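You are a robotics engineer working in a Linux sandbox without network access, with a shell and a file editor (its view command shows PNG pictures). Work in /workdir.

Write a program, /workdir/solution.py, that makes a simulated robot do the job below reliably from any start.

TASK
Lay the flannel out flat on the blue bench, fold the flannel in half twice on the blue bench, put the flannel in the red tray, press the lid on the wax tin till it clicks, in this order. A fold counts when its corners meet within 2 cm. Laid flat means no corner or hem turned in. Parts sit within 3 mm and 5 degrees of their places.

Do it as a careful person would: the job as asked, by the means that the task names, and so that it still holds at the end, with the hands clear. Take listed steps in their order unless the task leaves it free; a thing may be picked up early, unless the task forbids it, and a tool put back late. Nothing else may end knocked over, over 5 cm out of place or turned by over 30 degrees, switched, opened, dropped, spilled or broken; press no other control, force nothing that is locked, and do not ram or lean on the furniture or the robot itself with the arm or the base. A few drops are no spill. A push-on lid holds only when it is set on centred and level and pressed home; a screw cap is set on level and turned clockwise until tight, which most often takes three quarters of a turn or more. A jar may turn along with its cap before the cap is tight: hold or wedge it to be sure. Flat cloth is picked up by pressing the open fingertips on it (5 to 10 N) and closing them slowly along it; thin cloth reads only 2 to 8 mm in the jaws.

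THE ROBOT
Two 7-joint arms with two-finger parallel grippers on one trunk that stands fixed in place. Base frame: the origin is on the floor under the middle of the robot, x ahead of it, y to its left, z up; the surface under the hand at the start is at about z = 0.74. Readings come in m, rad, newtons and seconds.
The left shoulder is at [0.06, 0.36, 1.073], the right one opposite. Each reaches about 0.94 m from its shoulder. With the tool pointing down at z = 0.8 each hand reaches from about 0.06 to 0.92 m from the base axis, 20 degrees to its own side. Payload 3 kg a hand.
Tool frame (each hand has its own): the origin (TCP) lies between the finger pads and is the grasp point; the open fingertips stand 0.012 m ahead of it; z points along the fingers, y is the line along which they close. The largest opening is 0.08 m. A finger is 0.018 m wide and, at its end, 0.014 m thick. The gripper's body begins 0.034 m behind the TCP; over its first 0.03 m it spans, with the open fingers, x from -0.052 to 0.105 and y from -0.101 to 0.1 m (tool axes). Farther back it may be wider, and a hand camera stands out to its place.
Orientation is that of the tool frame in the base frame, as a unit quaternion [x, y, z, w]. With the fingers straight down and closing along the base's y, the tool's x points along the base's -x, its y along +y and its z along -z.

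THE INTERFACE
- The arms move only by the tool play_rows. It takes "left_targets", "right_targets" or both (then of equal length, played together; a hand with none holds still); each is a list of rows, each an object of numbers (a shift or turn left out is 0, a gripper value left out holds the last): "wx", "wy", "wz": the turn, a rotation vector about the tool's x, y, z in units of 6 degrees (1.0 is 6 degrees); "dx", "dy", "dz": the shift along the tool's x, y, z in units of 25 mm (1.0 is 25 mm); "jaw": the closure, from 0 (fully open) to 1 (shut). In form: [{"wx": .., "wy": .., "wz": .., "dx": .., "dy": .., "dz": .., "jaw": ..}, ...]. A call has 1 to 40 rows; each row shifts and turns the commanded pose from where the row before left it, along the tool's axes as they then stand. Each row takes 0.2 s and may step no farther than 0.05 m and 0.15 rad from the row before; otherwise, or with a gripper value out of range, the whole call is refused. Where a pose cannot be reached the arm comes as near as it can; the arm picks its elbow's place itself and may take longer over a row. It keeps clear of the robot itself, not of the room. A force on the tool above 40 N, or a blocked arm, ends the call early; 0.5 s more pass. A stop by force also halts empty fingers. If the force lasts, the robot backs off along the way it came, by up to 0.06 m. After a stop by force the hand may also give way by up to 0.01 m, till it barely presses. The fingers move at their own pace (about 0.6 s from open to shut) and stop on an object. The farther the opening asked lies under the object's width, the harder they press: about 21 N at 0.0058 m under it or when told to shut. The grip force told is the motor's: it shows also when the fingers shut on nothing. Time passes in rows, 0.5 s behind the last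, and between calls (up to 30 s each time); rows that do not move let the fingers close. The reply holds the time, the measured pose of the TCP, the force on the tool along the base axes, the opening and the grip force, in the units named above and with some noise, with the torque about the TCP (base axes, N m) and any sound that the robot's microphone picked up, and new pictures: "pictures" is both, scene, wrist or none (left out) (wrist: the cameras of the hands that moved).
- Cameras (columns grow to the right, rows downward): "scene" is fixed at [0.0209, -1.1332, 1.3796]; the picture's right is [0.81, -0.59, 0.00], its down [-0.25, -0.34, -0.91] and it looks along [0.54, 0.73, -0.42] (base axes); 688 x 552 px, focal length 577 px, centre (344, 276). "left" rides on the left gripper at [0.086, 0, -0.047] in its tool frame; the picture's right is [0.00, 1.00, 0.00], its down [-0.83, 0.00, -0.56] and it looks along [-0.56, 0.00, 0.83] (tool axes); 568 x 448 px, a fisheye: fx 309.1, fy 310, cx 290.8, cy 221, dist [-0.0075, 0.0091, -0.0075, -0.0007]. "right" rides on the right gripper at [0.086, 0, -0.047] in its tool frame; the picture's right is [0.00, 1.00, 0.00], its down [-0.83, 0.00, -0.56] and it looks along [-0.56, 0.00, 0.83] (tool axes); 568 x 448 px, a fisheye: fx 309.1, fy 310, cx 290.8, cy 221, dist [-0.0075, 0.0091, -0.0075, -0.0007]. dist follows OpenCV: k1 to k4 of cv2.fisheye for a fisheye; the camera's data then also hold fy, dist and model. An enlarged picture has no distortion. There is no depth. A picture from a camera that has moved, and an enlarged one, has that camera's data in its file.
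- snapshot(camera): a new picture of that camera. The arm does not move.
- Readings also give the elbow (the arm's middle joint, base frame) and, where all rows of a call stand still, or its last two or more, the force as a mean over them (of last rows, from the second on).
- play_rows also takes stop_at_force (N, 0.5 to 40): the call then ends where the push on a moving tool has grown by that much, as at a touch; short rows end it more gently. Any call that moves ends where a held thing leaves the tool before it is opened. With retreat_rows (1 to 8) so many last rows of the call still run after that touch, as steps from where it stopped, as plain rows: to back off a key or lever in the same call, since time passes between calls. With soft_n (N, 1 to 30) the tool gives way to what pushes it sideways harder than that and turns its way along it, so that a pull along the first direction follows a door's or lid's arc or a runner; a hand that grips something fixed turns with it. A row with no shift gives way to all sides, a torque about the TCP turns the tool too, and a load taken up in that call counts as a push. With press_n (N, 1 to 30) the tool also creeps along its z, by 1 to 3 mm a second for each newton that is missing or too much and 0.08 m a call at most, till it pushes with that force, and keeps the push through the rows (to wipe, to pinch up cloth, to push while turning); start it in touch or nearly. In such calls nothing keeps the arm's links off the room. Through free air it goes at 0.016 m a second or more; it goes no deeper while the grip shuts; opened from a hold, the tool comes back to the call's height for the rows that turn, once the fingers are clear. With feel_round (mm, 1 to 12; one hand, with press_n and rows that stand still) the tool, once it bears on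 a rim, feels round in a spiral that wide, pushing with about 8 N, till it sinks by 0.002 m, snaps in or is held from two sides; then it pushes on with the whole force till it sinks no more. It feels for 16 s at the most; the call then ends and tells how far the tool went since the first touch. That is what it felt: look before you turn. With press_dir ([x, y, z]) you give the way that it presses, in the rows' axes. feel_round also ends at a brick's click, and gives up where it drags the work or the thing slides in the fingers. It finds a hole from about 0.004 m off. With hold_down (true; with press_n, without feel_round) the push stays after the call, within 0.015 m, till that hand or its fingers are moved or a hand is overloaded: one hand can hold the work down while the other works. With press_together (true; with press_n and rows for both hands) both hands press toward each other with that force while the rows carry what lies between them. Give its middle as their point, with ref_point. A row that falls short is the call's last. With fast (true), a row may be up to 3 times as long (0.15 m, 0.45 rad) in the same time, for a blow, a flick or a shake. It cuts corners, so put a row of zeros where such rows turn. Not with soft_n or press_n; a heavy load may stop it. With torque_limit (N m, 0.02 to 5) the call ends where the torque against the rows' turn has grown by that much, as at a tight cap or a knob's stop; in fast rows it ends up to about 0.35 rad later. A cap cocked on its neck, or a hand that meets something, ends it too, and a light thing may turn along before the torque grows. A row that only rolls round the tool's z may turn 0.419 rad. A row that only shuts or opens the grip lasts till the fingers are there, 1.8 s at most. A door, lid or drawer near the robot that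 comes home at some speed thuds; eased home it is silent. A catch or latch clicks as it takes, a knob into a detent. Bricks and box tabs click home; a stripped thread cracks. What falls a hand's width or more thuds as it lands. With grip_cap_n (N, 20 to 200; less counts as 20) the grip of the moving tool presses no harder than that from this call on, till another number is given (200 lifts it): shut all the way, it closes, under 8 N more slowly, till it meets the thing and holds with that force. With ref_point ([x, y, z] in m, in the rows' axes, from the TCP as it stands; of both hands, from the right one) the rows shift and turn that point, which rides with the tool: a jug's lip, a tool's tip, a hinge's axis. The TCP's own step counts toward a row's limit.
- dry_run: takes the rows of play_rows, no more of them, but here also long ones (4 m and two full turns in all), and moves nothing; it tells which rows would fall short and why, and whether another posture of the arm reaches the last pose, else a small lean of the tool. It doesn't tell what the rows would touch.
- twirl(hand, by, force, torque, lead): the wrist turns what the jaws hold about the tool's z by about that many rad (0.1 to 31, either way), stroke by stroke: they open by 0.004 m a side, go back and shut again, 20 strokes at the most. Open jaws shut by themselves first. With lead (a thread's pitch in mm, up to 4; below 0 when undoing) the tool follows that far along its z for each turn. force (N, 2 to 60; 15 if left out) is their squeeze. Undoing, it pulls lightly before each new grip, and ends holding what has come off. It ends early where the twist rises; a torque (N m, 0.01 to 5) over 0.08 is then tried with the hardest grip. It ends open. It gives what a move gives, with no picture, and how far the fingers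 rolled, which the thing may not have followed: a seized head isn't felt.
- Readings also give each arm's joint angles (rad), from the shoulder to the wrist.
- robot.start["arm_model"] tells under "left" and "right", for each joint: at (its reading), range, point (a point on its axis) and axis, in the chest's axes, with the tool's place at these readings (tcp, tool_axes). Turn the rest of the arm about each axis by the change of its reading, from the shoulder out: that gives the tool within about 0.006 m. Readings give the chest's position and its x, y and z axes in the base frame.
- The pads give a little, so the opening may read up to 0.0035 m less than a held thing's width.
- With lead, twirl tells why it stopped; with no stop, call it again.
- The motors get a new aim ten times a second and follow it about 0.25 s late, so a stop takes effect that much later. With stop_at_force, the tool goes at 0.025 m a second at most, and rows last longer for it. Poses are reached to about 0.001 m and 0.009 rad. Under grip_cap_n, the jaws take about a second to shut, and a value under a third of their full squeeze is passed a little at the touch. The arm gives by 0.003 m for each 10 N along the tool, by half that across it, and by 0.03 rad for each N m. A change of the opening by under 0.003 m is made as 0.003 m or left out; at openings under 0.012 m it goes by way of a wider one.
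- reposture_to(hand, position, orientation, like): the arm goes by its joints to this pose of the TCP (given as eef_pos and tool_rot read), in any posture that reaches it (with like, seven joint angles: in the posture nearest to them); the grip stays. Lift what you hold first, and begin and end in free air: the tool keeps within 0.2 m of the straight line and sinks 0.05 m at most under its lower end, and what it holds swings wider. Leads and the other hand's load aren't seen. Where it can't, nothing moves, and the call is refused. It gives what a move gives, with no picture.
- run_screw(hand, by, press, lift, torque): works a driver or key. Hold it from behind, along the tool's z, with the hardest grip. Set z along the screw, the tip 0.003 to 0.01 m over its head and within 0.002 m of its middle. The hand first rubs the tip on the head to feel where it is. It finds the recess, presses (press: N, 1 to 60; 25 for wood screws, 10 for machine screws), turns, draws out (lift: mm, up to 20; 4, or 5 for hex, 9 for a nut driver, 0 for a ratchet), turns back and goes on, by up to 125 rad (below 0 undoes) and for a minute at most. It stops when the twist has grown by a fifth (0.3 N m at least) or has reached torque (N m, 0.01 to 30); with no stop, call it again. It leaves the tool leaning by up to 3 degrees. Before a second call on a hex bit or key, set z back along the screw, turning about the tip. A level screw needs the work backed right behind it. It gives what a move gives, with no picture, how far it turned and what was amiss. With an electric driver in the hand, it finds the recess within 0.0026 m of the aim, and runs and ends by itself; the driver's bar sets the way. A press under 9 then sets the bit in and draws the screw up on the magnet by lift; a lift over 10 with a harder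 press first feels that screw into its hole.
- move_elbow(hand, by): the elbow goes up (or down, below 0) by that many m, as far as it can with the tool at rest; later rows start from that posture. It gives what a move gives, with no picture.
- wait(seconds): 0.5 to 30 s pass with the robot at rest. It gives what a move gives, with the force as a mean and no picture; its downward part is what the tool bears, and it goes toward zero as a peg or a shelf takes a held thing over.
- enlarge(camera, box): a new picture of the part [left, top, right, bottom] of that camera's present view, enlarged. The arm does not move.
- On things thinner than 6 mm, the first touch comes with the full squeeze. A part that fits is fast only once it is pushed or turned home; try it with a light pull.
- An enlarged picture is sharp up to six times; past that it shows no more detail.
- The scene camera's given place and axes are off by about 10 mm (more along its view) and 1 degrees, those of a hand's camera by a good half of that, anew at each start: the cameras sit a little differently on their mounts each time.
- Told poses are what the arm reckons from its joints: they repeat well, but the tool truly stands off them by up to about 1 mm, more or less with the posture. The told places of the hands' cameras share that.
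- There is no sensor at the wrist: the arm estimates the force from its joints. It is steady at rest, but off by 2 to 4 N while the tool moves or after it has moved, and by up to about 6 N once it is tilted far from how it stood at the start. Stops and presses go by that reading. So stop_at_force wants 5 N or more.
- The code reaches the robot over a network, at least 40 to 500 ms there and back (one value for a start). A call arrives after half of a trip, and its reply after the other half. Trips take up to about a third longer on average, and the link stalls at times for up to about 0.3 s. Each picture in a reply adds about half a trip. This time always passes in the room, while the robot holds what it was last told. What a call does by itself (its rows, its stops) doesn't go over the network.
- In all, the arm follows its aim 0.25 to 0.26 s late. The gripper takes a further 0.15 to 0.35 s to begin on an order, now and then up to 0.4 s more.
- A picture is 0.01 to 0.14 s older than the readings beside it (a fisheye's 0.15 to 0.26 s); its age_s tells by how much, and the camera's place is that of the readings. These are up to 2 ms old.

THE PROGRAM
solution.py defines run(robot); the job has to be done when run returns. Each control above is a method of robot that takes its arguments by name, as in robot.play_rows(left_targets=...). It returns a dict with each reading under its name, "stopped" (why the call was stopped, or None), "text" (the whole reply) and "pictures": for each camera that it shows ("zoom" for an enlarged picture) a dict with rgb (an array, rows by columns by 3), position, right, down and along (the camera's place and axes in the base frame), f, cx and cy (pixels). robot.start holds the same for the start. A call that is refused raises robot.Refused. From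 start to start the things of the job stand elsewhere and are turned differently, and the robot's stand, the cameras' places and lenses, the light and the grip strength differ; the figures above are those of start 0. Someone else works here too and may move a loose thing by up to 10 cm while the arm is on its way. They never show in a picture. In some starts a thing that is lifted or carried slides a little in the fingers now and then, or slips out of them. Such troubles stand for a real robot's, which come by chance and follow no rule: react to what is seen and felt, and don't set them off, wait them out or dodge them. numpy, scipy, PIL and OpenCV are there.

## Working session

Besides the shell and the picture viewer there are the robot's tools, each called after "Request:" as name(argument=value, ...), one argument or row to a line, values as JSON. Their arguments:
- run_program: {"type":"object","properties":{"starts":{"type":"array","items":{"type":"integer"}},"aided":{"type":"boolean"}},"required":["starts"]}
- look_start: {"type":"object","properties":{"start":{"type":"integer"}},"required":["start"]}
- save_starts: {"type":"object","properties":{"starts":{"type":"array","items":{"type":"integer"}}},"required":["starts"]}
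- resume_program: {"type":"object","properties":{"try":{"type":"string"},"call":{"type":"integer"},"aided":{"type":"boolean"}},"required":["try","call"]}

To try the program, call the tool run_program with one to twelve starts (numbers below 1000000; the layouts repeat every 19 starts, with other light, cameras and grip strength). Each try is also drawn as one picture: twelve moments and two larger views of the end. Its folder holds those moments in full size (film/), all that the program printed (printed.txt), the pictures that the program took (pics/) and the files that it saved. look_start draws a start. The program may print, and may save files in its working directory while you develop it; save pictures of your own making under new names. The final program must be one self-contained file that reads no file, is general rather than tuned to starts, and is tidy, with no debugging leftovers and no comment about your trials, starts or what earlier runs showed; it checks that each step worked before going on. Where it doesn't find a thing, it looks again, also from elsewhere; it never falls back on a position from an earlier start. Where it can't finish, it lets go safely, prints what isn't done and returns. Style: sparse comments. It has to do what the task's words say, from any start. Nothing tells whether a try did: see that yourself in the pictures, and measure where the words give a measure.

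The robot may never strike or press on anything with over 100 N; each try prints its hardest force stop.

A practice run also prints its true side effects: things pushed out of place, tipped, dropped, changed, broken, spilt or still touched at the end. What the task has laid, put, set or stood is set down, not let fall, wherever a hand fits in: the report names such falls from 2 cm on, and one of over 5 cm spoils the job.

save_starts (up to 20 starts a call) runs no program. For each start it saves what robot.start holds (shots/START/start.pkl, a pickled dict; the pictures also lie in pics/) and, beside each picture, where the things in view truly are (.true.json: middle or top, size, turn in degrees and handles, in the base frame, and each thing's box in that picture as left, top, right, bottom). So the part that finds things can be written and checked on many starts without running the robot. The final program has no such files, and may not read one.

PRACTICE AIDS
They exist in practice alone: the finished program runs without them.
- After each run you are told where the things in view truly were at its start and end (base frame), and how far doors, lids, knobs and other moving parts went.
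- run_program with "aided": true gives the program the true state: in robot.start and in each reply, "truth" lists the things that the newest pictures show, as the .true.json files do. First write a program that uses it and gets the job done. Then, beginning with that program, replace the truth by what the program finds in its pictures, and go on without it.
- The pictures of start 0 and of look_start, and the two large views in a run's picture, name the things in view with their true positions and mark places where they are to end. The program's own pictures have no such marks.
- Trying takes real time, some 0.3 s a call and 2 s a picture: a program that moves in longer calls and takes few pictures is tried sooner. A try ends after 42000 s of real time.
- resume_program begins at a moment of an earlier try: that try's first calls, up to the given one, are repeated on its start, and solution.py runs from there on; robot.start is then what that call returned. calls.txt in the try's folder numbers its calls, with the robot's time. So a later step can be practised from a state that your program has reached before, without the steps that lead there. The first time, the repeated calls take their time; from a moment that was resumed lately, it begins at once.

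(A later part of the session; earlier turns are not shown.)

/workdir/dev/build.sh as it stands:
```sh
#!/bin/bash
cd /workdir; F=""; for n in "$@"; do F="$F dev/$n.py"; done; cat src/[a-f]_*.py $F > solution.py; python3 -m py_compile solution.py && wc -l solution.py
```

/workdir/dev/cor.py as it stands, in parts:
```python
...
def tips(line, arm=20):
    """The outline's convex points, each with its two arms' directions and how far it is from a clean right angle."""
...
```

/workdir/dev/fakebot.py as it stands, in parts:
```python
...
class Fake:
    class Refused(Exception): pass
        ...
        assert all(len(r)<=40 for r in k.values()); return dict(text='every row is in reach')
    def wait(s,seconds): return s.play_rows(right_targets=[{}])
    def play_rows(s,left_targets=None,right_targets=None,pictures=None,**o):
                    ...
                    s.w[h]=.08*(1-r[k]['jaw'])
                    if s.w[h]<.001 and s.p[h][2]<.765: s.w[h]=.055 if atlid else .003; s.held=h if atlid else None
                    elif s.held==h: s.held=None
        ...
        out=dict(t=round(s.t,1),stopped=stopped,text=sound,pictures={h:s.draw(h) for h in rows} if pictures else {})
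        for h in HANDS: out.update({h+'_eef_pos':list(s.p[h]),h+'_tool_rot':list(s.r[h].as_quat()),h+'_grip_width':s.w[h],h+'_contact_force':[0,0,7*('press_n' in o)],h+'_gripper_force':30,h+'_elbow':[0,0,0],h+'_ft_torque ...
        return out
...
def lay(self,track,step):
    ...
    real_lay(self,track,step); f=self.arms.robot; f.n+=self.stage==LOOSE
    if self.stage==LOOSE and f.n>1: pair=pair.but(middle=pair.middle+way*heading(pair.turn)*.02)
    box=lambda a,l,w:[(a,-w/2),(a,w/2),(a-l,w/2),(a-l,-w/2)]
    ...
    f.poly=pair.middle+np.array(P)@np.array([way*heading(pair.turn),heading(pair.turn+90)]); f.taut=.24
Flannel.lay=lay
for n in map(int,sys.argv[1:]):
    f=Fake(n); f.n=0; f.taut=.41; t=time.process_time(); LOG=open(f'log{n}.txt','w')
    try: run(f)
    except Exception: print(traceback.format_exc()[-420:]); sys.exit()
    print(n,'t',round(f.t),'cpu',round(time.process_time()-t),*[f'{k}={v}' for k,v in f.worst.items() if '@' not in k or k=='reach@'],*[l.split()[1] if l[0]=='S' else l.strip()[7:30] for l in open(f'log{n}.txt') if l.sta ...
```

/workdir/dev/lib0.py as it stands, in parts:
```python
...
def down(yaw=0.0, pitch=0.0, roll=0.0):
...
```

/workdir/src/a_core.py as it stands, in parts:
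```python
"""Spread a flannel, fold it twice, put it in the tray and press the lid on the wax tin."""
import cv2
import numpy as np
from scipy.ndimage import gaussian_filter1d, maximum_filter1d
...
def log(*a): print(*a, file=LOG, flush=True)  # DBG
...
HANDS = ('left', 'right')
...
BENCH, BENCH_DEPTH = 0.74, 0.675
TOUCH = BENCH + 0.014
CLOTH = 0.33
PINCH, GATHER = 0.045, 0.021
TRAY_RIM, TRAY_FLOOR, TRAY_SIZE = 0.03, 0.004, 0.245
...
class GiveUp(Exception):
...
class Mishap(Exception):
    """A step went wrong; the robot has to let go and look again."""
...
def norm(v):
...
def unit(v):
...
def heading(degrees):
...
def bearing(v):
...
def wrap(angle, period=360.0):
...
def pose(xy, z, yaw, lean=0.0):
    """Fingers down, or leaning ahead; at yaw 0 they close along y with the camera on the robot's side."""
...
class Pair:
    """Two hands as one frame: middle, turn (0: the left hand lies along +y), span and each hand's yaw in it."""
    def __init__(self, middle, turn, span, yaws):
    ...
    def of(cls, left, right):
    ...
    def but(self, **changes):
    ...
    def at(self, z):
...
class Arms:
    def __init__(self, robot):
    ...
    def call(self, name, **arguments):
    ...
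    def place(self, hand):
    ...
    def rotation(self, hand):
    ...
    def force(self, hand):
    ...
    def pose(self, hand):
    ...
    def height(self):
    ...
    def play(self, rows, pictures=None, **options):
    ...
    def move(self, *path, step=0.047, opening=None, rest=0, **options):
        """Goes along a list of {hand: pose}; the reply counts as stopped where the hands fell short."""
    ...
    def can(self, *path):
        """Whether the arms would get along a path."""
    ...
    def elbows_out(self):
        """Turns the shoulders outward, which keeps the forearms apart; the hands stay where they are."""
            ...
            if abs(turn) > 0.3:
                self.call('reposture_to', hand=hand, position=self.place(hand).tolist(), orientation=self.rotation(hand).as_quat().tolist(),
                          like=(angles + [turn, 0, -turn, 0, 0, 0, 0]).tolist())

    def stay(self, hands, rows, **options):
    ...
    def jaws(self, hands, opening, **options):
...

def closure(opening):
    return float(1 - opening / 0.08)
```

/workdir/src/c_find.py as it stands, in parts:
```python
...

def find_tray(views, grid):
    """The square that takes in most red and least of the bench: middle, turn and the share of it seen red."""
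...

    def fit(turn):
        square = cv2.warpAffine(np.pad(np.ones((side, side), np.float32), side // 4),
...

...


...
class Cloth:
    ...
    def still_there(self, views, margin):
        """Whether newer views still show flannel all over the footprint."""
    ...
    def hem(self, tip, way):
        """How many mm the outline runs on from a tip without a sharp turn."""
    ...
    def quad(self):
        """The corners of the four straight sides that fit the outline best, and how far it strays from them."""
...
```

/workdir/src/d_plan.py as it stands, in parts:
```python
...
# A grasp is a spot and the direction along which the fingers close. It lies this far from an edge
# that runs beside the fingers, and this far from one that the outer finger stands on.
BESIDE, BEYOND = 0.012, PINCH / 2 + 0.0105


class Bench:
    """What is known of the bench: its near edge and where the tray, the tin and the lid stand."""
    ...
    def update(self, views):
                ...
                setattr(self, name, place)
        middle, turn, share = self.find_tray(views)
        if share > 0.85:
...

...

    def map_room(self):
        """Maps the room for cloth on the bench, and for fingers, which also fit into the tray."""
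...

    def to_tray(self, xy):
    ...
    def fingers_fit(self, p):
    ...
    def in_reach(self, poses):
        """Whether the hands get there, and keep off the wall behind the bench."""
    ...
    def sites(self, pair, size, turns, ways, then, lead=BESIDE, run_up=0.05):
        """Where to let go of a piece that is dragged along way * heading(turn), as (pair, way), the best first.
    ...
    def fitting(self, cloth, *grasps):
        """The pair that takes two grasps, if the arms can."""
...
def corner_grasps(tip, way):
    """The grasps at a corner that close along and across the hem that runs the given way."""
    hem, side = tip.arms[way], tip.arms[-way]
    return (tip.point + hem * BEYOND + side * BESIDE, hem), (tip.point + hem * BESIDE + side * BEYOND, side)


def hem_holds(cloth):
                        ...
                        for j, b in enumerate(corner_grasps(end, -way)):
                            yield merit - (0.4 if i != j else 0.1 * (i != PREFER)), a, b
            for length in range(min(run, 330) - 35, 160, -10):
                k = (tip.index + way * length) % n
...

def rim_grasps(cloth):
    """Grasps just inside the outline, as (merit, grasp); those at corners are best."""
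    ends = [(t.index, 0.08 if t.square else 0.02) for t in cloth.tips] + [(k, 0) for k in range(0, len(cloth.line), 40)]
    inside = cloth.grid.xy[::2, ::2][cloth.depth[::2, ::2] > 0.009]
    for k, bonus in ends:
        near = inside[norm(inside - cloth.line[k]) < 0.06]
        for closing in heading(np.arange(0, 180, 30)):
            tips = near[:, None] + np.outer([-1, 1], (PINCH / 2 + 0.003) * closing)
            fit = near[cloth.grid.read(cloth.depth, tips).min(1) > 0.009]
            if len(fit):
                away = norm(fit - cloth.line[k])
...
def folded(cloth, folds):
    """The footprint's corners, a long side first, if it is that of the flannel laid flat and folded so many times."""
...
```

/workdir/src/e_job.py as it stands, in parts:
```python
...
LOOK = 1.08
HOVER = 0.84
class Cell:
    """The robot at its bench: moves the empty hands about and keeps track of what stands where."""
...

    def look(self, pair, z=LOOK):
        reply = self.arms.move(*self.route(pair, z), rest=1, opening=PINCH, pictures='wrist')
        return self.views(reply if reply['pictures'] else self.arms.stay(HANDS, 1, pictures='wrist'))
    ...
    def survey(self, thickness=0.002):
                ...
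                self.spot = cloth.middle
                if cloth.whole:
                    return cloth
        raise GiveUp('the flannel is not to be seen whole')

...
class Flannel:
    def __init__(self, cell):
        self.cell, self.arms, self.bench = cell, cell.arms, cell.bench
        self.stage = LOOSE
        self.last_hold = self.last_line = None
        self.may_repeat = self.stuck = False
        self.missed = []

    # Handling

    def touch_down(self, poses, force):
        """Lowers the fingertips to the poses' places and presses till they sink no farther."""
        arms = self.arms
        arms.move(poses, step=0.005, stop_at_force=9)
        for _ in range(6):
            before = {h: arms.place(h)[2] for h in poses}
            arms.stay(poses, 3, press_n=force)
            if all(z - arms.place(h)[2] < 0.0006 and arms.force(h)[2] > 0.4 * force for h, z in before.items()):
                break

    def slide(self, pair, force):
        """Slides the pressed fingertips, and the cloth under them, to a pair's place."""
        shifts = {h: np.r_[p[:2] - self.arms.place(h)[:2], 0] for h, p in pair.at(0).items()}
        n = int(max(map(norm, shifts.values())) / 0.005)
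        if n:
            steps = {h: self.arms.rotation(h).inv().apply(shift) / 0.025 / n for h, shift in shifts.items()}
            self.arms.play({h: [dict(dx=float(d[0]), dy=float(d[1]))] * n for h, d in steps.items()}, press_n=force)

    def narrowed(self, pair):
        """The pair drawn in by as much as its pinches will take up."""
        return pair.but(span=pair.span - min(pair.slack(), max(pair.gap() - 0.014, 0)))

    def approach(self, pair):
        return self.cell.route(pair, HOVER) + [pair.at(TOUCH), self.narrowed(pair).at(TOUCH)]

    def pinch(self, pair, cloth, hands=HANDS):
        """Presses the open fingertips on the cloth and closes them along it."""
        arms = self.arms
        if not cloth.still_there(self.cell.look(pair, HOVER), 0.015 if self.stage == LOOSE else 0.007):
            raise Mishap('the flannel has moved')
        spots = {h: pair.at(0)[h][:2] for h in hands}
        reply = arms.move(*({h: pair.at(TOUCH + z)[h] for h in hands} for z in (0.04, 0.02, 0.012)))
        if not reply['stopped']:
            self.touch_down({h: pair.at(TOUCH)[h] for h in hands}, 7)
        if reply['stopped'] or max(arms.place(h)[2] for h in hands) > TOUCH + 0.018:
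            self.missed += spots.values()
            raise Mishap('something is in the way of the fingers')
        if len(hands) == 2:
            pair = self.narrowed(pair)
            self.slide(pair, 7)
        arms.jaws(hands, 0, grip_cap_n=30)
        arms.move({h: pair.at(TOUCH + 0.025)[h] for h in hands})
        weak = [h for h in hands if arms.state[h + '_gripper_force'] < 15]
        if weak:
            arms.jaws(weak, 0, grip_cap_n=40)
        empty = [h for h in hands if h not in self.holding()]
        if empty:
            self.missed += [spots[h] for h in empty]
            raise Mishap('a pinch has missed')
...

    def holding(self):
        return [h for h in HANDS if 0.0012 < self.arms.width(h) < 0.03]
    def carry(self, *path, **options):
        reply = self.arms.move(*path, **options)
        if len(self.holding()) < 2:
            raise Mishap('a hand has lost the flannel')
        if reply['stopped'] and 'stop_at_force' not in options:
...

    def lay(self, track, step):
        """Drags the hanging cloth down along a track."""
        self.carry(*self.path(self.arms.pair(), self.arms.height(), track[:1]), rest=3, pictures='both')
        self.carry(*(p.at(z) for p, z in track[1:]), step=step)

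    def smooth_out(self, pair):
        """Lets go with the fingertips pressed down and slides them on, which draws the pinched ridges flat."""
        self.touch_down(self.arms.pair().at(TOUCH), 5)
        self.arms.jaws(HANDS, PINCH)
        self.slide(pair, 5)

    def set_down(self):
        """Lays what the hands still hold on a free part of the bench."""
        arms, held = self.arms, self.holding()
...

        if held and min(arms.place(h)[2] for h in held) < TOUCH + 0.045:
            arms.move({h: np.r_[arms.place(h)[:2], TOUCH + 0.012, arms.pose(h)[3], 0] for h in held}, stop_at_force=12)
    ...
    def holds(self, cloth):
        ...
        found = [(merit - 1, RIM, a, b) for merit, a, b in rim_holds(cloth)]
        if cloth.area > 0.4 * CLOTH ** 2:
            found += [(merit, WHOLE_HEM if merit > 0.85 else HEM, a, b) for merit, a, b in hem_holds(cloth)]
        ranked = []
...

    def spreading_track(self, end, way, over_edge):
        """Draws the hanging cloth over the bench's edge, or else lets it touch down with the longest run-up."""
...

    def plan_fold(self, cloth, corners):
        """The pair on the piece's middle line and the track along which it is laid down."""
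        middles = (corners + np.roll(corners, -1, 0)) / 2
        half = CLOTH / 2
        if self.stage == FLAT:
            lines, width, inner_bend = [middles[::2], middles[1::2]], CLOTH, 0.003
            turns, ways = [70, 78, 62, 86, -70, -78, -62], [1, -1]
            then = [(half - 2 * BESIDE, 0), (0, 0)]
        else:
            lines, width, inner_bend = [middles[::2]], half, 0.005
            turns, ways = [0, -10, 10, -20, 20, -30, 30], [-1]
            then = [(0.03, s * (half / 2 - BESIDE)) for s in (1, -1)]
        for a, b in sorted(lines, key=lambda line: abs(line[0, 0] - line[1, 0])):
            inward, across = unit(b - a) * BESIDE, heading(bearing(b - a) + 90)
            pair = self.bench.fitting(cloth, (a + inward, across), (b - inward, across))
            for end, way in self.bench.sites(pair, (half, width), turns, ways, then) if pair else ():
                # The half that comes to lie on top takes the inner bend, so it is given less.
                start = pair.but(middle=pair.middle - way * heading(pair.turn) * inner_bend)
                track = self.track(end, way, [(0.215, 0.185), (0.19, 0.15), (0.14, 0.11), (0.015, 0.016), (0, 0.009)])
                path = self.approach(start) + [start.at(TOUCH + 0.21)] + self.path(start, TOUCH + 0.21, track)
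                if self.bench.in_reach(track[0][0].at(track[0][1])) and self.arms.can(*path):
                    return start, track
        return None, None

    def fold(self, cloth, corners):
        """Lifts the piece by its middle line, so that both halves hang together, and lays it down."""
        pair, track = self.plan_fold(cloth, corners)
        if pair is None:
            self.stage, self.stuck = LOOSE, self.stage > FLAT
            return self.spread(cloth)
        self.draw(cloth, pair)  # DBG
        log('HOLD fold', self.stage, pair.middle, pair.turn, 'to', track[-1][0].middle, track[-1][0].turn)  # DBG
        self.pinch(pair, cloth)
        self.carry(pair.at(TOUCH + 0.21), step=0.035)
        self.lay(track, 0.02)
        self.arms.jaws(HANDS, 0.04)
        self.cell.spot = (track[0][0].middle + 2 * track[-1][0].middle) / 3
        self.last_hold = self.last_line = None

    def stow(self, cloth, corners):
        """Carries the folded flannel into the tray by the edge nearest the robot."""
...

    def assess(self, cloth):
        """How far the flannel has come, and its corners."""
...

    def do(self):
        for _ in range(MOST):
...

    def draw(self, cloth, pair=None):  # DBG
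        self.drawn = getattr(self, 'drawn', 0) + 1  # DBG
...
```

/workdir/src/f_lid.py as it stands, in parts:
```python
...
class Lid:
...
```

View /workdir/tmp/m.png

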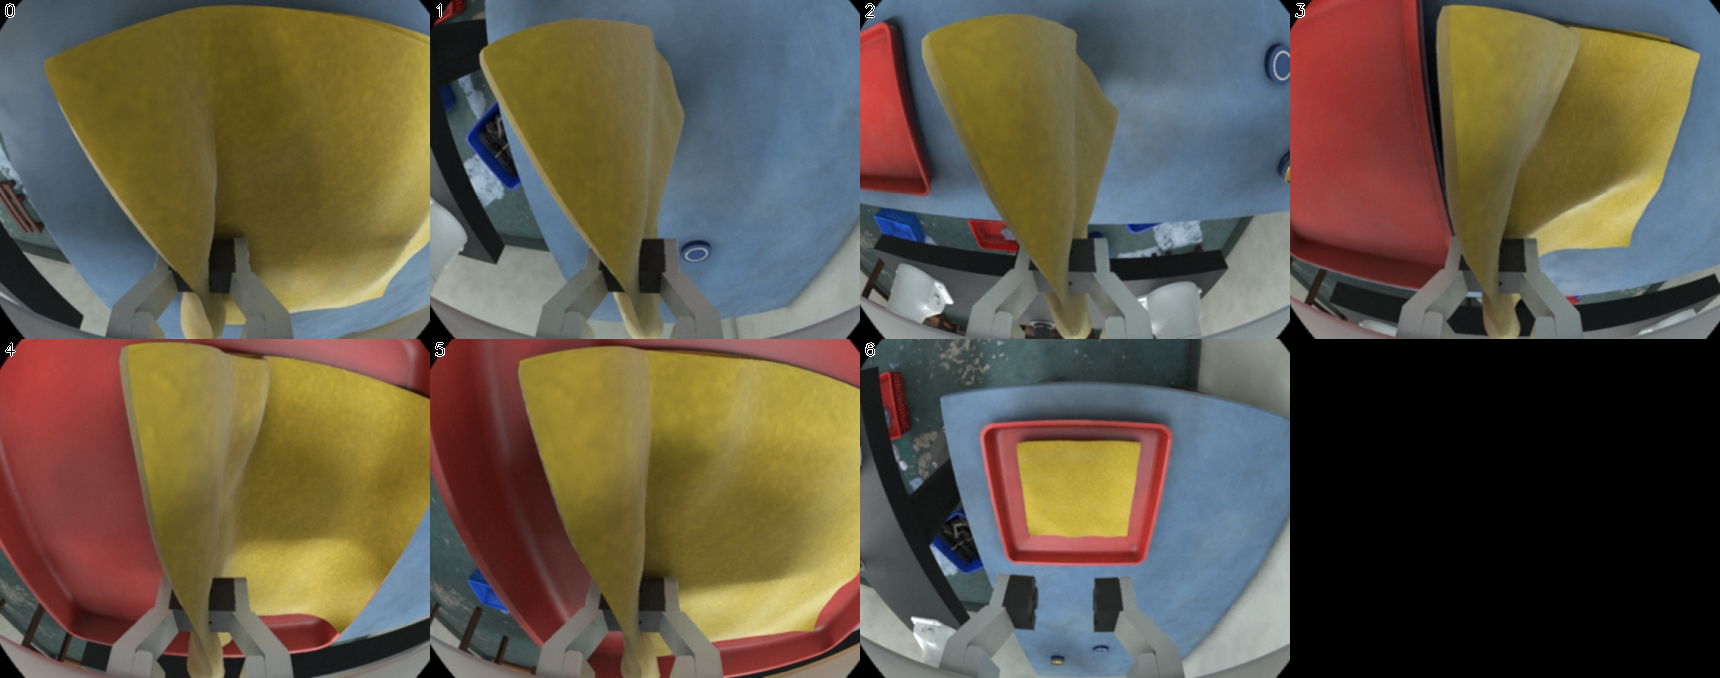

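```bash
cd /workdir; cp -r src tmp/src_v1; python3 - <<'E'
import re
def sub(path, old, new, count=1):
    s=open(path).read(); assert old in s,(path,old[:60]); open(path,'w').write(s.replace(old,new,count))
def between(path, a, b, new):
    s=open(path).read(); i=s.index(a); j=s.index(b,i) if b else len(s); open(path,'w').write(s[:i]+new+s[j:])
A,C,D,E='src/a_core.py','src/c_find.py','src/d_plan.py','src/e_job.py'
sub(A,"import cv2\n","from contextlib import suppress\n\nimport cv2\n")
sub(A,"""                self.call('reposture_to', hand=hand, position=self.place(hand).tolist(), orientation=self.rotation(hand).as_quat().tolist(),
                          like=(angles + [turn, 0, -turn, 0, 0, 0, 0]).tolist())
""","""                with suppress(self.robot.Refused):
                    self.call('reposture_to', hand=hand, like=(angles + [turn, 0, -turn, 0, 0, 0, 0]).tolist(),
                              position=self.place(hand).tolist(), orientation=self.rotation(hand).as_quat().tolist())
""")
sub(A,"""

def closure(opening):""","""
    def jaws_beside(self, hands, opening, side, step=0.005):
        \"\"\"Opens or shuts the jaws while the finger on one side stays where it is.\"\"\"
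        n = int(max(abs(opening - self.width(h)) for h in hands) / step) + 1
        rows = {}
        for h in hands:
            shift = np.sign(self.rotation(h).apply([0, 1, 0])[:2] @ side) * (self.width(h) - max(opening, 0.004)) / 2
            openings = np.r_[np.linspace(self.width(h), opening, n + 1)[1:], opening]
            rows[h] = [dict(jaw=closure(o), dy=float(shift / n / 0.025 * (k > 0))) for k, o in enumerate(openings)]
        return self.play(rows, grip_cap_n=200)

    def slide(self, places, force):
        \"\"\"Slides pressed fingertips to new places.\"\"\"
        shifts = {h: np.r_[p[:2] - self.place(h)[:2], 0] for h, p in places.items()}
        n = int(max(map(norm, shifts.values())) / 0.005)
        if n:
            steps = {h: self.rotation(h).inv().apply(shift) / 0.025 / n for h, shift in shifts.items()}
            self.play({h: [dict(dx=float(d[0]), dy=float(d[1]))] * n for h, d in steps.items()}, press_n=force)


def closure(opening):""")
sub(A,"return float(1 - opening / 0.08)","return float(np.clip(1 - opening / 0.08, 0, 1))")

between(C,"def find_tray(views, grid):","    def fit(turn):",'''def tray_evidence(views, grid):
    """Positive where the views show red on the level of the tray's rim, negative where they show the bench."""
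    red, blue = np.zeros((2,) + grid.shape, np.float32)
    for view in views:
        yellowness, redness = tones(view, 0.7)
        r, g, b = cv2.split(view.rgb.astype(np.float32))
        masks = (redness > 0.12) & (g - b < 0.3 * (r - g)) & (r > 40), (yellowness < -0.03) & (redness < 0.02) & (b > 45)
        *masks, seen = grid.warp(view, BENCH + TRAY_RIM, *np.float32(masks), lowest=view.above_fingers)
        red, blue = np.maximum(red, masks[0] * seen), np.maximum(blue, masks[1] * seen)
    return red * (1 - blue) - 0.5 * blue


def find_tray(evidence, grid):
    """The square that takes in most evidence: middle, turn and the share of it seen red."""
    side = round(TRAY_SIZE / grid.step) | 1

''')
between(D,"        middle, turn, share = self.find_tray(views)","    def map_room(self):",'''        self.update_tray(views)
        if self.tray:
            self.map_room()

    def update_tray(self, views):
        grid = Grid([self.edge, -0.3], [1.0, 0.6], 0.002)
        evidence = tray_evidence(views, grid)
        middle, turn, share = find_tray(evidence, grid)
        self.tray and log('TRAYFIT %.3f' % (share - evidence[self.to_tray(grid.xy) < 0].mean()))  # DBG
        if share > 0.85:
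            self.tray = middle, turn
        elif self.tray and share > evidence[self.to_tray(grid.xy) < 0].mean() + 0.07:
            self.tray = None

''')
sub(D,"""# that runs beside the fingers, and this far from one that the outer finger stands on.
BESIDE, BEYOND = 0.012, PINCH / 2 + 0.0105
""","""# that runs beside the fingers, and this far from one that the outer finger stands on.
BESIDE, BEYOND = 0.012, PINCH / 2 + 0.0105
# A corner that is pinched may stay turned in, so the fingers keep this much farther off.
SPARED = 0.03
""")
sub(D,"""    return (tip.point + hem * BEYOND + side * BESIDE, hem), (tip.point + hem * BESIDE + side * BEYOND, side)""",
"""    start = tip.point + hem * SPARED
    return (start + hem * BEYOND + side * BESIDE, hem), (start + hem * BESIDE + side * BEYOND, side)""")
sub(D,"yield merit - (0.4 if i != j else 0.1 * (i != PREFER)), a, b","yield merit - (0.4 if i != j else 0.1 * (1 - i)), a, b")
between(D,"            for length in range(min(run, 330) - 35, 160, -10):","def rim_grasps",'''            for length in range(min(run, 330) - 45, 170, -10):
                k = (tip.index + way * length) % n
                inward = heading(bearing(cloth.along[k]) + 90)
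                merit = length / 1000 + min(cloth.hem(tip, -way), 100) / 2000
                for a, b in zip(corner_grasps(tip, way), ((cloth.line[k] + inward * BESIDE, cloth.along[k]), (cloth.line[k] + inward * BEYOND, inward))):
                    yield merit, a, b
                    merit += 0.03


''')
sub(D,"""    for k, bonus in ends:
        near = inside""","""    corners = np.array([t.point for t in cloth.tips if t.square]).reshape(-1, 2)
    for k, bonus in ends:
        near = inside""")
sub(D,"""            fit = near[cloth.grid.read(cloth.depth, tips).min(1) > 0.009]
""","""            spared = (norm(tips[:, :, None] - corners) > SPARED + 0.008).all((1, 2))
            fit = near[spared & (cloth.grid.read(cloth.depth, tips).min(1) > 0.009)]
""")
sub(D,"norm(inside - cloth.line[k]) < 0.06]","norm(inside - cloth.line[k]) < 0.075]")
sub(D,"0.08 if t.square else 0.02","0.095 if t.square else 0.02")
open(D,'a').write('''

def turned_corner(cloth):
    """Where a corner belongs that is turned in a little, on a flannel that else lies flat."""
    corners, stray = cloth.quad()
    blunt = np.array([norm(cloth.line - c).min() for c in corners])
    square = np.abs(norm(np.roll(corners, -1, 0) - corners) - CLOTH).max() < 0.025
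    if square and stray < 0.025 and 0.008 < blunt.max() < 0.03:
        return corners[blunt.argmax()]
''')

sub(E,"""                if cloth.whole:
                    return cloth""","""                if cloth.whole:
                    self.arms.elbows_out()
                    return cloth""")
between(E,"    def __init__(self, cell):\n        self.cell, self.arms, self.bench = cell, cell.arms, cell.bench\n        self.stage","    def narrowed",'''    def __init__(self, cell):
        self.cell, self.arms, self.bench = cell, cell.arms, cell.bench
        self.stage = LOOSE
        self.last_hold = self.last_line = self.crease = None
        self.may_repeat = self.stuck = self.wiped = False
        self.missed = []

    # Handling

    def press(self, hands, force):
        """Presses the fingertips down till they sink no farther."""
        arms = self.arms
        for _ in range(6):
            before = {h: arms.place(h)[2] for h in hands}
            arms.stay(hands, 3, press_n=force)
            if all(z - arms.place(h)[2] < 0.0006 and arms.force(h)[2] > 0.4 * force for h, z in before.items()):
                break

    def touch_down(self, poses, force):
        self.arms.move(poses, step=0.005, stop_at_force=9)
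        self.press(poses, force)

    def reach_down(self, pair, hands, force):
        """From above a pair's place, sets the fingertips on the cloth."""
        reply = self.arms.move(*({h: pair.at(TOUCH + z)[h] for h in hands} for z in (0.04, 0.02, 0.012)))
        if not reply['stopped']:
            self.touch_down({h: pair.at(TOUCH)[h] for h in hands}, force)
        if reply['stopped'] or max(self.arms.place(h)[2] for h in hands) > TOUCH + 0.018:
            self.missed += [pair.at(0)[h][:2] for h in hands]
            raise Mishap('something is in the way of the fingers')

    def hover(self, pair, cloth, opening=PINCH):
        if not cloth.still_there(self.cell.look(pair, HOVER, opening), 0.015 if self.stage == LOOSE else 0.007):
            raise Mishap('the flannel has moved')

''')
sub(E,"""    def look(self, pair, z=LOOK):
        reply = self.arms.move(*self.route(pair, z), rest=1, opening=PINCH, pictures='wrist')""","""    def look(self, pair, z=LOOK, opening=PINCH):
        reply = self.arms.move(*self.route(pair, z), rest=1, opening=opening, pictures='wrist')""")
between(E,"    def pinch(self, pair, cloth, hands=HANDS):","    def holding(self):",'''    def pinch(self, pair, cloth, hands=HANDS):
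        """Presses the open fingertips on the cloth and closes them along it."""
        arms, spots = self.arms, pair.at(0)
        self.hover(pair, cloth)
        self.reach_down(pair, hands, 7)
        if len(hands) == 2:
            pair = self.narrowed(pair)
            arms.slide(pair.at(0), 7)
        for _ in range(3):
            if min(arms.force(h)[2] for h in hands) < 3.5:
                self.press(hands, 7)
            steps = int(max(map(arms.width, hands)) / 0.007)
            rows = {h: [dict(jaw=closure(o), dx=1e-4) for o in np.linspace(arms.width(h), 0, steps + 2)[1:]] + [dict(jaw=1.0)] for h in hands}
            if not arms.play(rows, grip_cap_n=200)['stopped']:
                break
        arms.move({h: pair.at(TOUCH + 0.025)[h] for h in hands})
        empty = [h for h in hands if h not in self.holding()]
        if empty:
            self.missed += [spots[h][:2] for h in empty]
            raise Mishap('a pinch has missed')
        return pair

''')
sub(E,"        if len(self.holding()) < 2:\n","        if not set(path[0]) <= set(self.holding()):\n")
sub(E,"""    def lay(self, track, step):
        \"\"\"Drags the hanging cloth down along a track.\"\"\"
        self.carry(*self.path(self.arms.pair(), self.arms.height(), track[:1]), rest=3, pictures='both')
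        self.carry(*(p.at(z) for p, z in track[1:]), step=step)
""","""    def lay(self, track, step):
        \"\"\"Drags the hanging cloth down along a track.\"\"\"
        self.carry(*self.path(self.arms.pair(), self.arms.height(), track[:1]), rest=3)
        self.stage > LOOSE and self.arms.stay(HANDS, 1, pictures='wrist')  # DBG
        self.carry(*(p.at(z) for p, z in track[1:]), step=step)
        self.stage > LOOSE and self.arms.stay(HANDS, 1, pictures='wrist')  # DBG

    def leave_crease(self, hands, ahead):
        \"\"\"Opens the leading fingers alone, so that the crease sinks ahead and the layers stay as they are.\"\"\"
        self.arms.jaws_beside(hands, 0.024, -ahead)
        self.arms.move({h: self.arms.pose(h) + np.r_[0.008 * ahead, 0.06, 0, 0] for h in hands})
        self.crease = ahead
""")
sub(E,"        self.slide(pair, 5)\n","        self.arms.slide(pair.at(0), 5)\n")
sub(E,"< TOUCH + 0.045:","< TOUCH + 0.06:")
sub(E,"        if cloth.area > 0.4 * CLOTH ** 2:\n","        if cloth.area > 0.36 * CLOTH ** 2:\n")
sub(E,"""    def spreading_track(""",'''    def wipe(self, cloth, corner):
        """Holds the flannel down with one hand and wipes a corner outward with the other, if the arms can."""
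        arms, out = self.arms, unit(corner - cloth.middle)
        wiper, holder = HANDS if out[1] > 0 else HANDS[::-1]
        first, last = (Pair.of(*(pose(corner - out * (back if h == wiper else 0.26), 0, 0) for h in HANDS)).but(yaws=[-90, 90])
                       for back in (0.07, -0.005))
        if not (self.bench.in_reach(last.at(TOUCH)) and self.bench.grid.read(self.bench.room, corner) > 0.025
                and arms.can(*self.cell.route(first, HOVER), first.at(TOUCH), last.at(TOUCH))):
            return False
        self.draw(cloth, first)  # DBG
        log('HOLD wipe', corner)  # DBG
        self.wiped = True
        self.hover(first, cloth, 0.0)
        self.reach_down(first, HANDS, 7)
        arms.stay([holder], 4, press_n=16, hold_down=True)
        arms.slide({wiper: last.at(0)[wiper]}, 7)
        arms.move({wiper: last.at(TOUCH + 0.03)[wiper]})
        return True

    def spreading_track(''')
sub(E,"""        self.missed = []

    # Folding""","""        self.missed, self.wiped = [], False

    # Folding""")
between(E,"    def plan_fold(self, cloth, corners):","    def assess(self, cloth):",'''    def plan_fold(self, cloth, corners):
        """The pair on the piece's middle line and the track along which it is laid down."""
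        middles = (corners + np.roll(corners, -1, 0)) / 2
        half = CLOTH / 2
        if self.stage == FLAT:
            lines, width, inner_bend = [middles[::2], middles[1::2]], CLOTH, 0.003
            turns, ways = [70, 78, 62, 86, -70, -78, -62], [1, -1]
            then = [(half - 2 * BESIDE, 0), (0, 0)]
            profile = [(0.225, 0.185), (0.2, 0.15), (0.15, 0.1), (0.04, 0.022), (0, 0.012)]
        else:
            lines, width, inner_bend = [middles[::2]], half, 0.005
            turns, ways = [0, -10, 10, -20, 20, -30, 30], [-1]
            then = [(0.03, s * (half / 2 - BESIDE)) for s in (1, -1)]
            profile = [(0.265, 0.185), (0.24, 0.15), (0.185, 0.1), (0.07, 0.024), (0, 0.015)]
        for a, b in sorted(lines, key=lambda line: abs(line[0, 0] - line[1, 0])):
            inward, across = unit(b - a) * BESIDE, heading(bearing(b - a) + 90)
            pair = self.bench.fitting(cloth, (a + inward, across), (b - inward, across))
            for end, way in self.bench.sites(pair, (half, width), turns, ways, then, run_up=profile[1][0] - 0.15) if pair else ():
                # The half that comes to lie on top takes the inner bend, so it is given less.
                start = pair.but(middle=pair.middle - way * heading(pair.turn) * inner_bend)
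                track = self.track(end, way, profile)
                path = self.approach(start) + [start.at(TOUCH + 0.21)] + self.path(start, TOUCH + 0.21, track)
                if self.bench.in_reach(track[0][0].at(track[0][1])) and self.arms.can(*path):
                    return start, track
        return None, None

    def fold(self, cloth, corners):
        """Lifts the piece by its middle line, so that both halves hang together, and lays it down."""
        pair, track = self.plan_fold(cloth, corners)
        if pair is None:
            self.stage = LOOSE
            return self.spread(cloth)
        self.draw(cloth, pair)  # DBG
        log('HOLD fold', self.stage, pair.middle, pair.turn, 'to', track[-1][0].middle, track[-1][0].turn)  # DBG
        self.pinch(pair, cloth)
        self.carry(pair.at(TOUCH + 0.21), step=0.035)
        self.lay(track, 0.02)
        start, end = track[0][0], track[-1][0]
        self.leave_crease(HANDS, unit(end.middle - start.middle))
        self.cell.spot = end.middle - self.crease * CLOTH / 4
        self.last_hold, self.last_line = None, [p[:2] for p in end.at(0).values()]

    def take_crease(self, cloth, corners):
        """Holds the packet down with one finger of the left hand and sweeps its last crease up with the other."""
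        sides = np.roll(corners, -1, 0) - corners
        k = np.argmax(heading(bearing(sides) - 90) @ self.crease)
        inward = heading(bearing(sides[k]) + 90)
        spot = corners[k] + sides[k] / 2 + 0.007 * inward
        pair = Pair(spot - [0, 0.17], 0, 0.34, [wrap(bearing(inward) + 20, 180) - 110, 90])
        if not self.bench.fingers_fit(pair.at(0)['left']):
            self.stage, self.stuck = LOOSE, True
            raise Mishap('no room for the fingers')
        self.draw(cloth, pair)  # DBG
        log('HOLD stow', spot, bearing(inward))  # DBG
        self.hover(pair, cloth, 0.05)
        self.reach_down(pair, ['left'], 6)
        self.arms.jaws_beside(['left'], 0, inward, 0.004)
        self.arms.jaws(['left'], 0, grip_cap_n=30)
        start = self.arms.pose('left')
        lift = [(0.003, 0.03), (0.03, 0.09), (0.08, 0.14), (0.1, 0.19)]
        self.carry(*({'left': pose(start[:2] + d * inward, TOUCH + z, start[3])} for d, z in lift), step=0.03)
        return start[3] - bearing(inward)

    def stow(self, cloth, corners):
        """Draws the folded flannel over the tray's rim, which keeps its layers taut, and lays it in the middle."""
        arms, bench = self.arms, self.bench
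        bench.tray = None
        self.cell.find_things()
        turned = self.take_crease(cloth, corners)
        tray, turn = bench.tray
        ahead, yaw = heading(turn + 90), turn + wrap(turned, 360) - 90
        end = tray + 0.055 * ahead
        rim = np.outer(np.linspace(-1, 1, 9), CLOTH / 4 * heading(turn))
        run_up = next((d for d in np.arange(0.27, 0.38, 0.01) if bench.grid.read(bench.room, end - (d + 0.03) * ahead + rim).min() < 0.01), 0.38)

        def track(*profile):
            return ({'left': pose(end - d * ahead, TOUCH + z, yaw)} for d, z in profile)

        arms.move({'right': pose([0.45, -0.45], 0.95, 45)})
        self.carry(*track((run_up + 0.015, 0.19)), rest=2)
        reply = self.carry(*track((run_up, 0.15), (0.5 * run_up + 0.11, 0.09), (0.22, 0.055)), step=0.025, rest=1, pictures='wrist')
        self.crease = ahead
        bench.update_tray(self.cell.views(reply))
        if bench.tray is None:
            raise Mishap('the tray has moved')
        self.carry(*track((0.15, 0.055), (0.08, 0.04), (0.02, 0.022), (0, 0.015)), step=0.018)
        self.leave_crease(['left'], ahead)
        self.cell.spot = tray

''')
between(E,"    def do(self):","    def draw(self",'''    def step(self, cloth, corners):
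        if self.stage == QUARTER:
            self.stow(cloth, corners)
        elif self.stage > LOOSE:
            self.fold(cloth, corners)
        else:
            corner = None if self.wiped else turned_corner(cloth)
            if corner is None or not self.wipe(cloth, corner):
                self.spread(cloth)

    def do(self):
        for _ in range(MOST):
            cloth = self.cell.survey(0.002 * max(1, self.stage + 2))
            before = self.stage
            self.stage, corners = self.assess(cloth)
            log('STAGE', self.stage, 'call', self.arms.count, 'area %.2f' % (cloth.area / CLOTH ** 2))  # DBG
            if self.stage == STOWED:
                self.draw(cloth)  # DBG
                return
            # Where a hem came up double, or the second fold is off, the layers have to be shaken apart.
            doubled = self.last_hold in (HEM, WHOLE_HEM) and cloth.area < 0.56 * CLOTH ** 2
            self.stuck |= self.stage == LOOSE and (doubled or before > LOOSE and cloth.area < 0.36 * CLOTH ** 2)
            self.last_hold = None
            try:
                self.step(cloth, corners)
            except Mishap as mishap:
                log('MISHAP', mishap)  # DBG
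                self.set_down()
        cloth = self.cell.survey(); self.draw(cloth); folded(cloth, 0)  # DBG
        raise GiveUp('the flannel would not come right')

''')
E
cat > dev/m1.py <<'E'
MOST = 14


def run(robot):
    cell = Cell(robot)
    try:
        cell.begin()
        Flannel(cell).do()
        Lid(cell).do()
    except GiveUp as e:
        print('gave up', e)
E
python3 - <<'E'
s=open('/workdir/dev/fakebot.py').read()
s=s.replace("    def wait(s,seconds)","    def reposture_to(s,**k): raise s.Refused()\n    def wait(s,seconds)")
s=s.replace("h+'_elbow':[0,0,0]","h+'_joint angles':[0]*7,h+'_elbow':[0,0,0]")
s=s.replace("Flannel.lay=lay\n","""Flannel.lay=lay
real_leave=Flannel.leave_crease
def leave(self,hands,ahead):
    if len(hands)==1:
        f=self.arms.robot; f.poly=f.p['left'][:2]+np.array([(.028,-.082),(.028,.082),(-.135,.082),(-.135,-.082)])@np.array([ahead,heading(bearing(ahead)+90)])
    real_leave(self,hands,ahead)
Flannel.leave_crease=leave
""")
s=s.replace("pair=pair.but(middle=pair.middle+way*heading(pair.turn)*.02)","pair=pair.but(middle=pair.middle+way*heading(pair.turn)*.05)")
s=s.replace("if s.w[h]<.001 and s.p[h][2]<.765","if s.w[h]<.001 and s.p[h][2]<.768")
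open('/workdir/dev/fakebot.py','w').write(s)
E
dev/build.sh m1; cat dev/fk.sh; time python3 dev/fakebot.py 3 14 6
```

```text
1519 solution.py
#!/bin/bash
cd /workdir; (python3 dev/fakebot.py 0 1 2 3 4 5 6 7 8 9 & python3 dev/fakebot.py 10 11 12 13 14 15 16 17 18; wait) 2>&1 | sed 's/ room=1//' | cut -c1-${W:-150} | head -${N:-26}
3 t 237 cpu 16 reach=0.001 gap=0.032 arm=0.139 yaw=-123.843 room=1 reach@=55 -1 -1 -1 0 1 2 3 E {}
14 t 236 cpu 15 reach=0.008 gap=0.034 arm=0.122 yaw=-123.843 room=1 reach@=121 -1 -1 -1 0 1 2 3 E {}
6 t 240 cpu 16 reach=0.005 gap=0.034 arm=0.136 yaw=-128.422 room=1 reach@=55 -1 -1 -1 0 1 2 3 E {}
real	0m45.057s
user	0m45.894s
sys	0m1.885s
```

```bash
cd /workdir; cat > dev/m1.py <<'E'
MOST = 11


def run(robot):
    cell = Cell(robot)
    cell.begin()
    for job in (Flannel, Lid):
        try:
            job(cell).do()
            print('done', job.__name__, cell.arms.state['t'])
        except GiveUp as e:
            print('gave up', e)
E
dev/build.sh m1
```

```text
1520 solution.py
```

Request:
run_program(
  starts=[1,3,4,11,12,14],
  aided=true,
)

```text
start 1: the program ran to its end; ended at 379 s after 171 calls; force stops 0; side effects: none; picture: runs/019_start1/film.png
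truly, at the start (base frame, m): flannel middle [0.579, -0.124, 0.76], its own corners [[0.592, -0.132, 0.741], [0.626, -0.227, 0.741], [0.56, -0.239, 0.741], [0.504, 0.028, 0.741]], 33% lying open; blue bench top [0.698, -0.2, 0.74], turned -90.0 degrees; red tray top [0.55, 0.23, 0.744], turned -90.0 degrees; wax tin middle [0.432, -0.412, 0.753], turned 103.0 degrees; wax tin lid middle [0.542, -0.353, 0.746], turned -97.0 degrees; red tray middle [0.55, 0.23, 0.755], turned -90.0 degrees
truly, at the end (base frame, m): flannel middle [0.588, -0.119, 0.754], its own corners [[0.659, -0.152, 0.741], [0.743, -0.13, 0.741], [0.575, -0.176, 0.742], [0.493, -0.073, 0.741]], 28% lying open; blue bench top [0.698, -0.2, 0.74], turned -90.0 degrees; red tray top [0.55, 0.23, 0.744], turned -90.0 degrees; wax tin middle [0.432, -0.412, 0.753], turned 103.0 degrees; wax tin lid middle [0.432, -0.412, 0.764], turned -98.0 degrees; red tray middle [0.55, 0.23, 0.755], turned -90.0 degrees
gave up the flannel is not to be seen whole
done Lid 378.9

start 3: the program ran to its end; ended at 473 s after 203 calls; force stops 0; side effects: none; picture: runs/019_start3/film.png
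truly, at the start (base frame, m): flannel middle [0.6, -0.114, 0.759], its own corners [[0.605, -0.126, 0.743], [0.656, -0.209, 0.741], [0.565, -0.215, 0.741], [0.559, -0.031, 0.741]], 27% lying open; blue bench top [0.748, -0.25, 0.74], turned -90.0 degrees; red tray top [0.6, 0.18, 0.744], turned -90.0 degrees; wax tin middle [0.599, -0.466, 0.753], turned -139.0 degrees; wax tin lid middle [0.77, -0.459, 0.746], turned 63.0 degrees; red tray middle [0.6, 0.18, 0.755], turned -90.0 degrees
truly, at the end (base frame, m): flannel middle [0.627, -0.154, 0.741], its own corners [[0.832, -0.268, 0.744], [0.744, 0.047, 0.741], [0.427, -0.033, 0.741], [0.513, -0.347, 0.753]], 99% lying open; blue bench top [0.748, -0.25, 0.74], turned -90.0 degrees; red tray top [0.6, 0.18, 0.744], turned -90.0 degrees; wax tin middle [0.601, -0.466, 0.753], turned -139.0 degrees; wax tin lid middle [0.601, -0.466, 0.764], turned 63.0 degrees; red tray middle [0.6, 0.18, 0.755], turned -90.0 degrees
gave up the flannel would not come right
done Lid 472.7

start 4: the program ran to its end; ended at 521 s after 210 calls; force stops 0; side effects: none; picture: runs/019_start4/film.png
truly, at the start (base frame, m): flannel middle [0.476, -0.074, 0.761], its own corners [[0.494, -0.081, 0.741], [0.528, -0.174, 0.741], [0.436, -0.155, 0.741], [0.43, 0.077, 0.741]], 29% lying open; blue bench top [0.598, -0.2, 0.74], turned -90.0 degrees; red tray top [0.45, 0.23, 0.744], turned -90.0 degrees; wax tin middle [0.423, -0.297, 0.753], turned 60.0 degrees; wax tin lid middle [0.408, -0.439, 0.746], turned 87.0 degrees; red tray middle [0.45, 0.23, 0.755], turned -90.0 degrees
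truly, at the end (base frame, m): flannel middle [0.518, -0.09, 0.748], its own corners [[0.447, 0.085, 0.747], [0.346, -0.152, 0.742], [0.549, -0.271, 0.741], [0.484, -0.05, 0.758]], 52% lying open; blue bench top [0.598, -0.2, 0.74], turned -90.0 degrees; red tray top [0.45, 0.23, 0.744], turned -90.0 degrees; wax tin middle [0.423, -0.296, 0.753], turned 60.0 degrees; wax tin lid middle [0.423, -0.296, 0.764], turned 90.0 degrees; red tray middle [0.45, 0.23, 0.755], turned -90.0 degrees
gave up the flannel would not come right
done Lid 521.0

start 11: the program ran to its end; ended at 414 s after 202 calls; force stops 0; side effects: none; picture: runs/019_start11/film.png
truly, at the start (base frame, m): flannel middle [0.503, -0.132, 0.761], its own corners [[0.528, -0.137, 0.741], [0.59, -0.206, 0.741], [0.501, -0.251, 0.741], [0.434, -0.018, 0.741]], 30% lying open; blue bench top [0.698, -0.2, 0.74], turned -90.0 degrees; red tray top [0.55, 0.23, 0.744], turned -90.0 degrees; wax tin middle [0.71, -0.318, 0.753], turned 97.0 degrees; wax tin lid middle [0.695, -0.444, 0.746], turned -112.0 degrees; red tray middle [0.55, 0.23, 0.755], turned -90.0 degrees
truly, at the end (base frame, m): flannel middle [0.62, -0.131, 0.751], its own corners [[0.578, -0.135, 0.746], [0.53, -0.154, 0.741], [0.666, 0.053, 0.741], [0.52, -0.152, 0.741]], 36% lying open; blue bench top [0.698, -0.2, 0.74], turned -90.0 degrees; red tray top [0.55, 0.23, 0.744], turned -90.0 degrees; wax tin middle [0.712, -0.318, 0.753], turned 97.0 degrees; wax tin lid middle [0.712, -0.318, 0.764], turned -111.0 degrees; red tray middle [0.55, 0.23, 0.755], turned -90.0 degrees
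gave up the flannel would not come right
done Lid 414.2

start 12: the program ran to its end; ended at 342 s after 143 calls; force stops 0; side effects: none; picture: runs/019_start12/film.png
truly, at the start (base frame, m): flannel middle [0.57, -0.075, 0.76], its own corners [[0.592, -0.073, 0.742], [0.617, -0.178, 0.741], [0.541, -0.155, 0.741], [0.524, 0.058, 0.741]], 30% lying open; blue bench top [0.698, -0.2, 0.74], turned -90.0 degrees; red tray top [0.55, 0.23, 0.744], turned -90.0 degrees; wax tin middle [0.427, -0.401, 0.753], turned 91.0 degrees; wax tin lid middle [0.706, -0.279, 0.746], turned 51.0 degrees; red tray middle [0.55, 0.23, 0.755], turned -90.0 degrees
truly, at the end (base frame, m): flannel middle [0.551, 0.215, 0.748], its own corners [[0.468, 0.141, 0.745], [0.472, 0.132, 0.749], [0.471, 0.134, 0.748], [0.478, 0.133, 0.747]], 26% lying open; blue bench top [0.698, -0.2, 0.74], turned -90.0 degrees; red tray top [0.55, 0.23, 0.744], turned -90.0 degrees; wax tin middle [0.428, -0.402, 0.753], turned 92.0 degrees; wax tin lid middle [0.428, -0.402, 0.764], turned 54.0 degrees; red tray middle [0.55, 0.23, 0.755], turned -90.0 degrees
done Flannel 293.4
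done Lid 342.2

start 14: the program ran to its end; ended at 486 s after 207 calls; force stops 0; side effects: none; picture: runs/019_start14/film.png
truly, at the start (base frame, m): flannel middle [0.582, -0.121, 0.758], its own corners [[0.61, -0.129, 0.741], [0.657, -0.208, 0.744], [0.556, -0.22, 0.741], [0.519, -0.07, 0.741]], 24% lying open; blue bench top [0.748, -0.25, 0.74], turned -90.0 degrees; red tray top [0.6, 0.18, 0.744], turned -90.0 degrees; wax tin middle [0.615, -0.327, 0.753], turned 140.0 degrees; wax tin lid middle [0.532, -0.468, 0.746], turned 126.0 degrees; red tray middle [0.6, 0.18, 0.755], turned -90.0 degrees
truly, at the end (base frame, m): flannel middle [0.727, -0.135, 0.753], its own corners [[0.703, 0.054, 0.741], [0.638, -0.154, 0.741], [0.695, -0.338, 0.745], [0.702, -0.071, 0.742]], 33% lying open; blue bench top [0.748, -0.25, 0.74], turned -90.0 degrees; red tray top [0.6, 0.18, 0.744], turned -90.0 degrees; wax tin middle [0.617, -0.328, 0.753], turned 140.0 degrees; wax tin lid middle [0.617, -0.328, 0.764], turned 125.0 degrees; red tray middle [0.6, 0.18, 0.755], turned -90.0 degrees
gave up the flannel would not come right
done Lid 486.1
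```

```bash
cd /workdir; cat > dev/hs.py <<'E'
import sys,glob,re
for d in sorted(glob.glob(f'/workdir/runs/{sys.argv[1]}*')):
    out=[];w='';t=0
    for l in open(d+'/log.txt'):
        if l.startswith('#') and ' w' in l:
            ws=re.findall(r' w(\S+) g(\S+)',l)
            if ws and max(float(a) for a,_ in ws)<0.02: w='/'.join('%.0f'%(float(a)*1e4) for a,_ in ws)
            m=re.search(r't=(\S+)',l); t=float(m.group(1))
        if l.startswith('STAGE'): p=l.split(); out.append(f"{'['+w+']' if w else ''} | {p[1] if p[1]!='-1' else ''}@{p[3]} a{p[5][-4:].lstrip('0')}"); w=''
        if l.startswith('HOLD'): out.append(' '.join(x for x in l.split()[1:3] if x[0].isalpha() or x in '01'))
        if l.startswith('TAUT'): out.append('T%.0f'%(float(l.split()[1])*100))
        if l.startswith('MISHAP'): out.append('!'+l[7:].strip()[-24:].replace(' ','_'))
        if l.startswith('LID DONE'): out.append('LID')
    print(d.split('/')[-1][4:],'t=%.0f'%t,' '.join(out))
E
python3 dev/hs.py 019; python3 dev/dm.py 019 160 12; python3 dev/fb.py 019
```

```text
start1 t=379  | @5 a.33 rim T26 [17/27] | @20 a.66 hem T25 [23/21] | 0@39 a.98 fold 0 [23/23] | @55 a.47 whole T25 [21/21] | 0@75 a1.01 fold 0 [23/25] | 1@90 a.49 fold 1 [17/23] | @105 a.31 shake left  | @117 a.19 shake right  | @131 a.20 rim !an_arm_fell_short LID
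/019_start1 fold 0 way 1.0 w ['0.0023', '0.0023'] before u [-158.7 -163.2  161.8  165.5] v [-170.8  152.7 -166.4  167.7]
      hang z [1. 4. 1. 1.] v [-163.1  161.1 -161.7  163.7]  end u [-147.9 -141.9 -109.1  -69.8] v [-166.6  155.9 -165.3  159.7] z [1. 5. 1. 1.]
/019_start1 fold 0 way 1.0 w ['0.0023', '0.0025'] before u [-162.9 -166.7  162.5  165.8] v [-165.8  161.8 -163.8  164.2]
      hang z [1. 7. 1. 1.] v [-164.9  162.9 -163.7  165.7]  end u [-141.  -149.6 -108.5 -139. ] v [-165.2  162.6 -164.   165.4] z [1. 6. 1. 1.]
/019_start1 fold 1 way -1.0 w ['0.0017', '0.0023'] before u [-156.8 -155.8  171.1  173.8] v [-75.8 -43.3 -82.6 -71.9]
      hang z [3. 1. 1. 1.] v [ -69.8   84.2 -107.7   93.2]  end u [-144. -190. -133. -127.] v [-60.  94. -98. 103.] z [3. 1. 1. 1.]
019_start11 fold 0 way 1.0 w ['0.0023', '0.0025'] before u [-164.6 -168.5  161.3  166.3] v [-167.3  160.7 -163.2  162.1]
      hang z [1. 1. 1. 1.] v [-168.6  167.6 -166.8  167.8]  end u [-148.2 -148.2 -140.3 -141.9] v [-168.9  167.4 -167.1  167.6] z [1. 1. 1. 1.]
019_start11 fold 1 way -1.0 w ['0.0029', '0.0025'] before u [-162.5 -160.7  173.8  173.9] v [-82.3 -74.5 -81.2 -74.8]
      hang z [3. 3. 1. 1.] v [-17.3  -0.3 -28.2  45.7]  end u [-130. -167. -120. -124.] v [-69. -52. -81.  -7.] z [3. 1. 1. 1.]
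019_start12 fold 0 way 1.0 w ['0.0025', '0.0025'] before u [-165.9 -164.5  169.1  164.1] v [-164.1  170.7 -163.4  166.8]
      hang z [2. 3. 1. 1.] v [-167.8  169.3 -169.4  168. ]  end u [-144.3 -145.4 -141.9 -142.1] v [-167.7  169.5 -169.2  168.1] z [2. 3. 1. 1.]
019_start12 fold 1 way -1.0 w ['0.0068', '0.0068'] before u [-161.5 -163.   175.6  174.3] v [-79.8 -77.5 -83.2 -79.8]
      hang z [4. 3. 1. 2.] v [ 1.2  0.2 -3.8  2.2]  end u [-153. -152. -137. -142.] v [-81. -82. -86. -80.] z [4. 3. 1. 2.]
/019_start3 HOLD fold 0 ['MISHAP a pinch has missed']
/019_start3 fold 0 way 1.0 w ['0.0024', '0.0025'] before u [-155.3 -162.9  166.7  171.1] v [-162.5  165.6 -166.8  165.2]
      hang z [14.  3.  1.  1.] v [-160.8  166.9 -170.9  164.8]  end u [-142.7 -153.1 -138.5 -147.7] v [-159.7  166.6 -169.9  165. ] z [14.  3.  1.  1.]Traceback (most recent call last):
  File "/workdir/dev/hs.py", line 8, in <module>
    m=re.search(r't=(\S+)',l); t=float(m.group(1))
                                       ^^^^^^^
AttributeError: 'NoneType' object has no attribute 'group'
```

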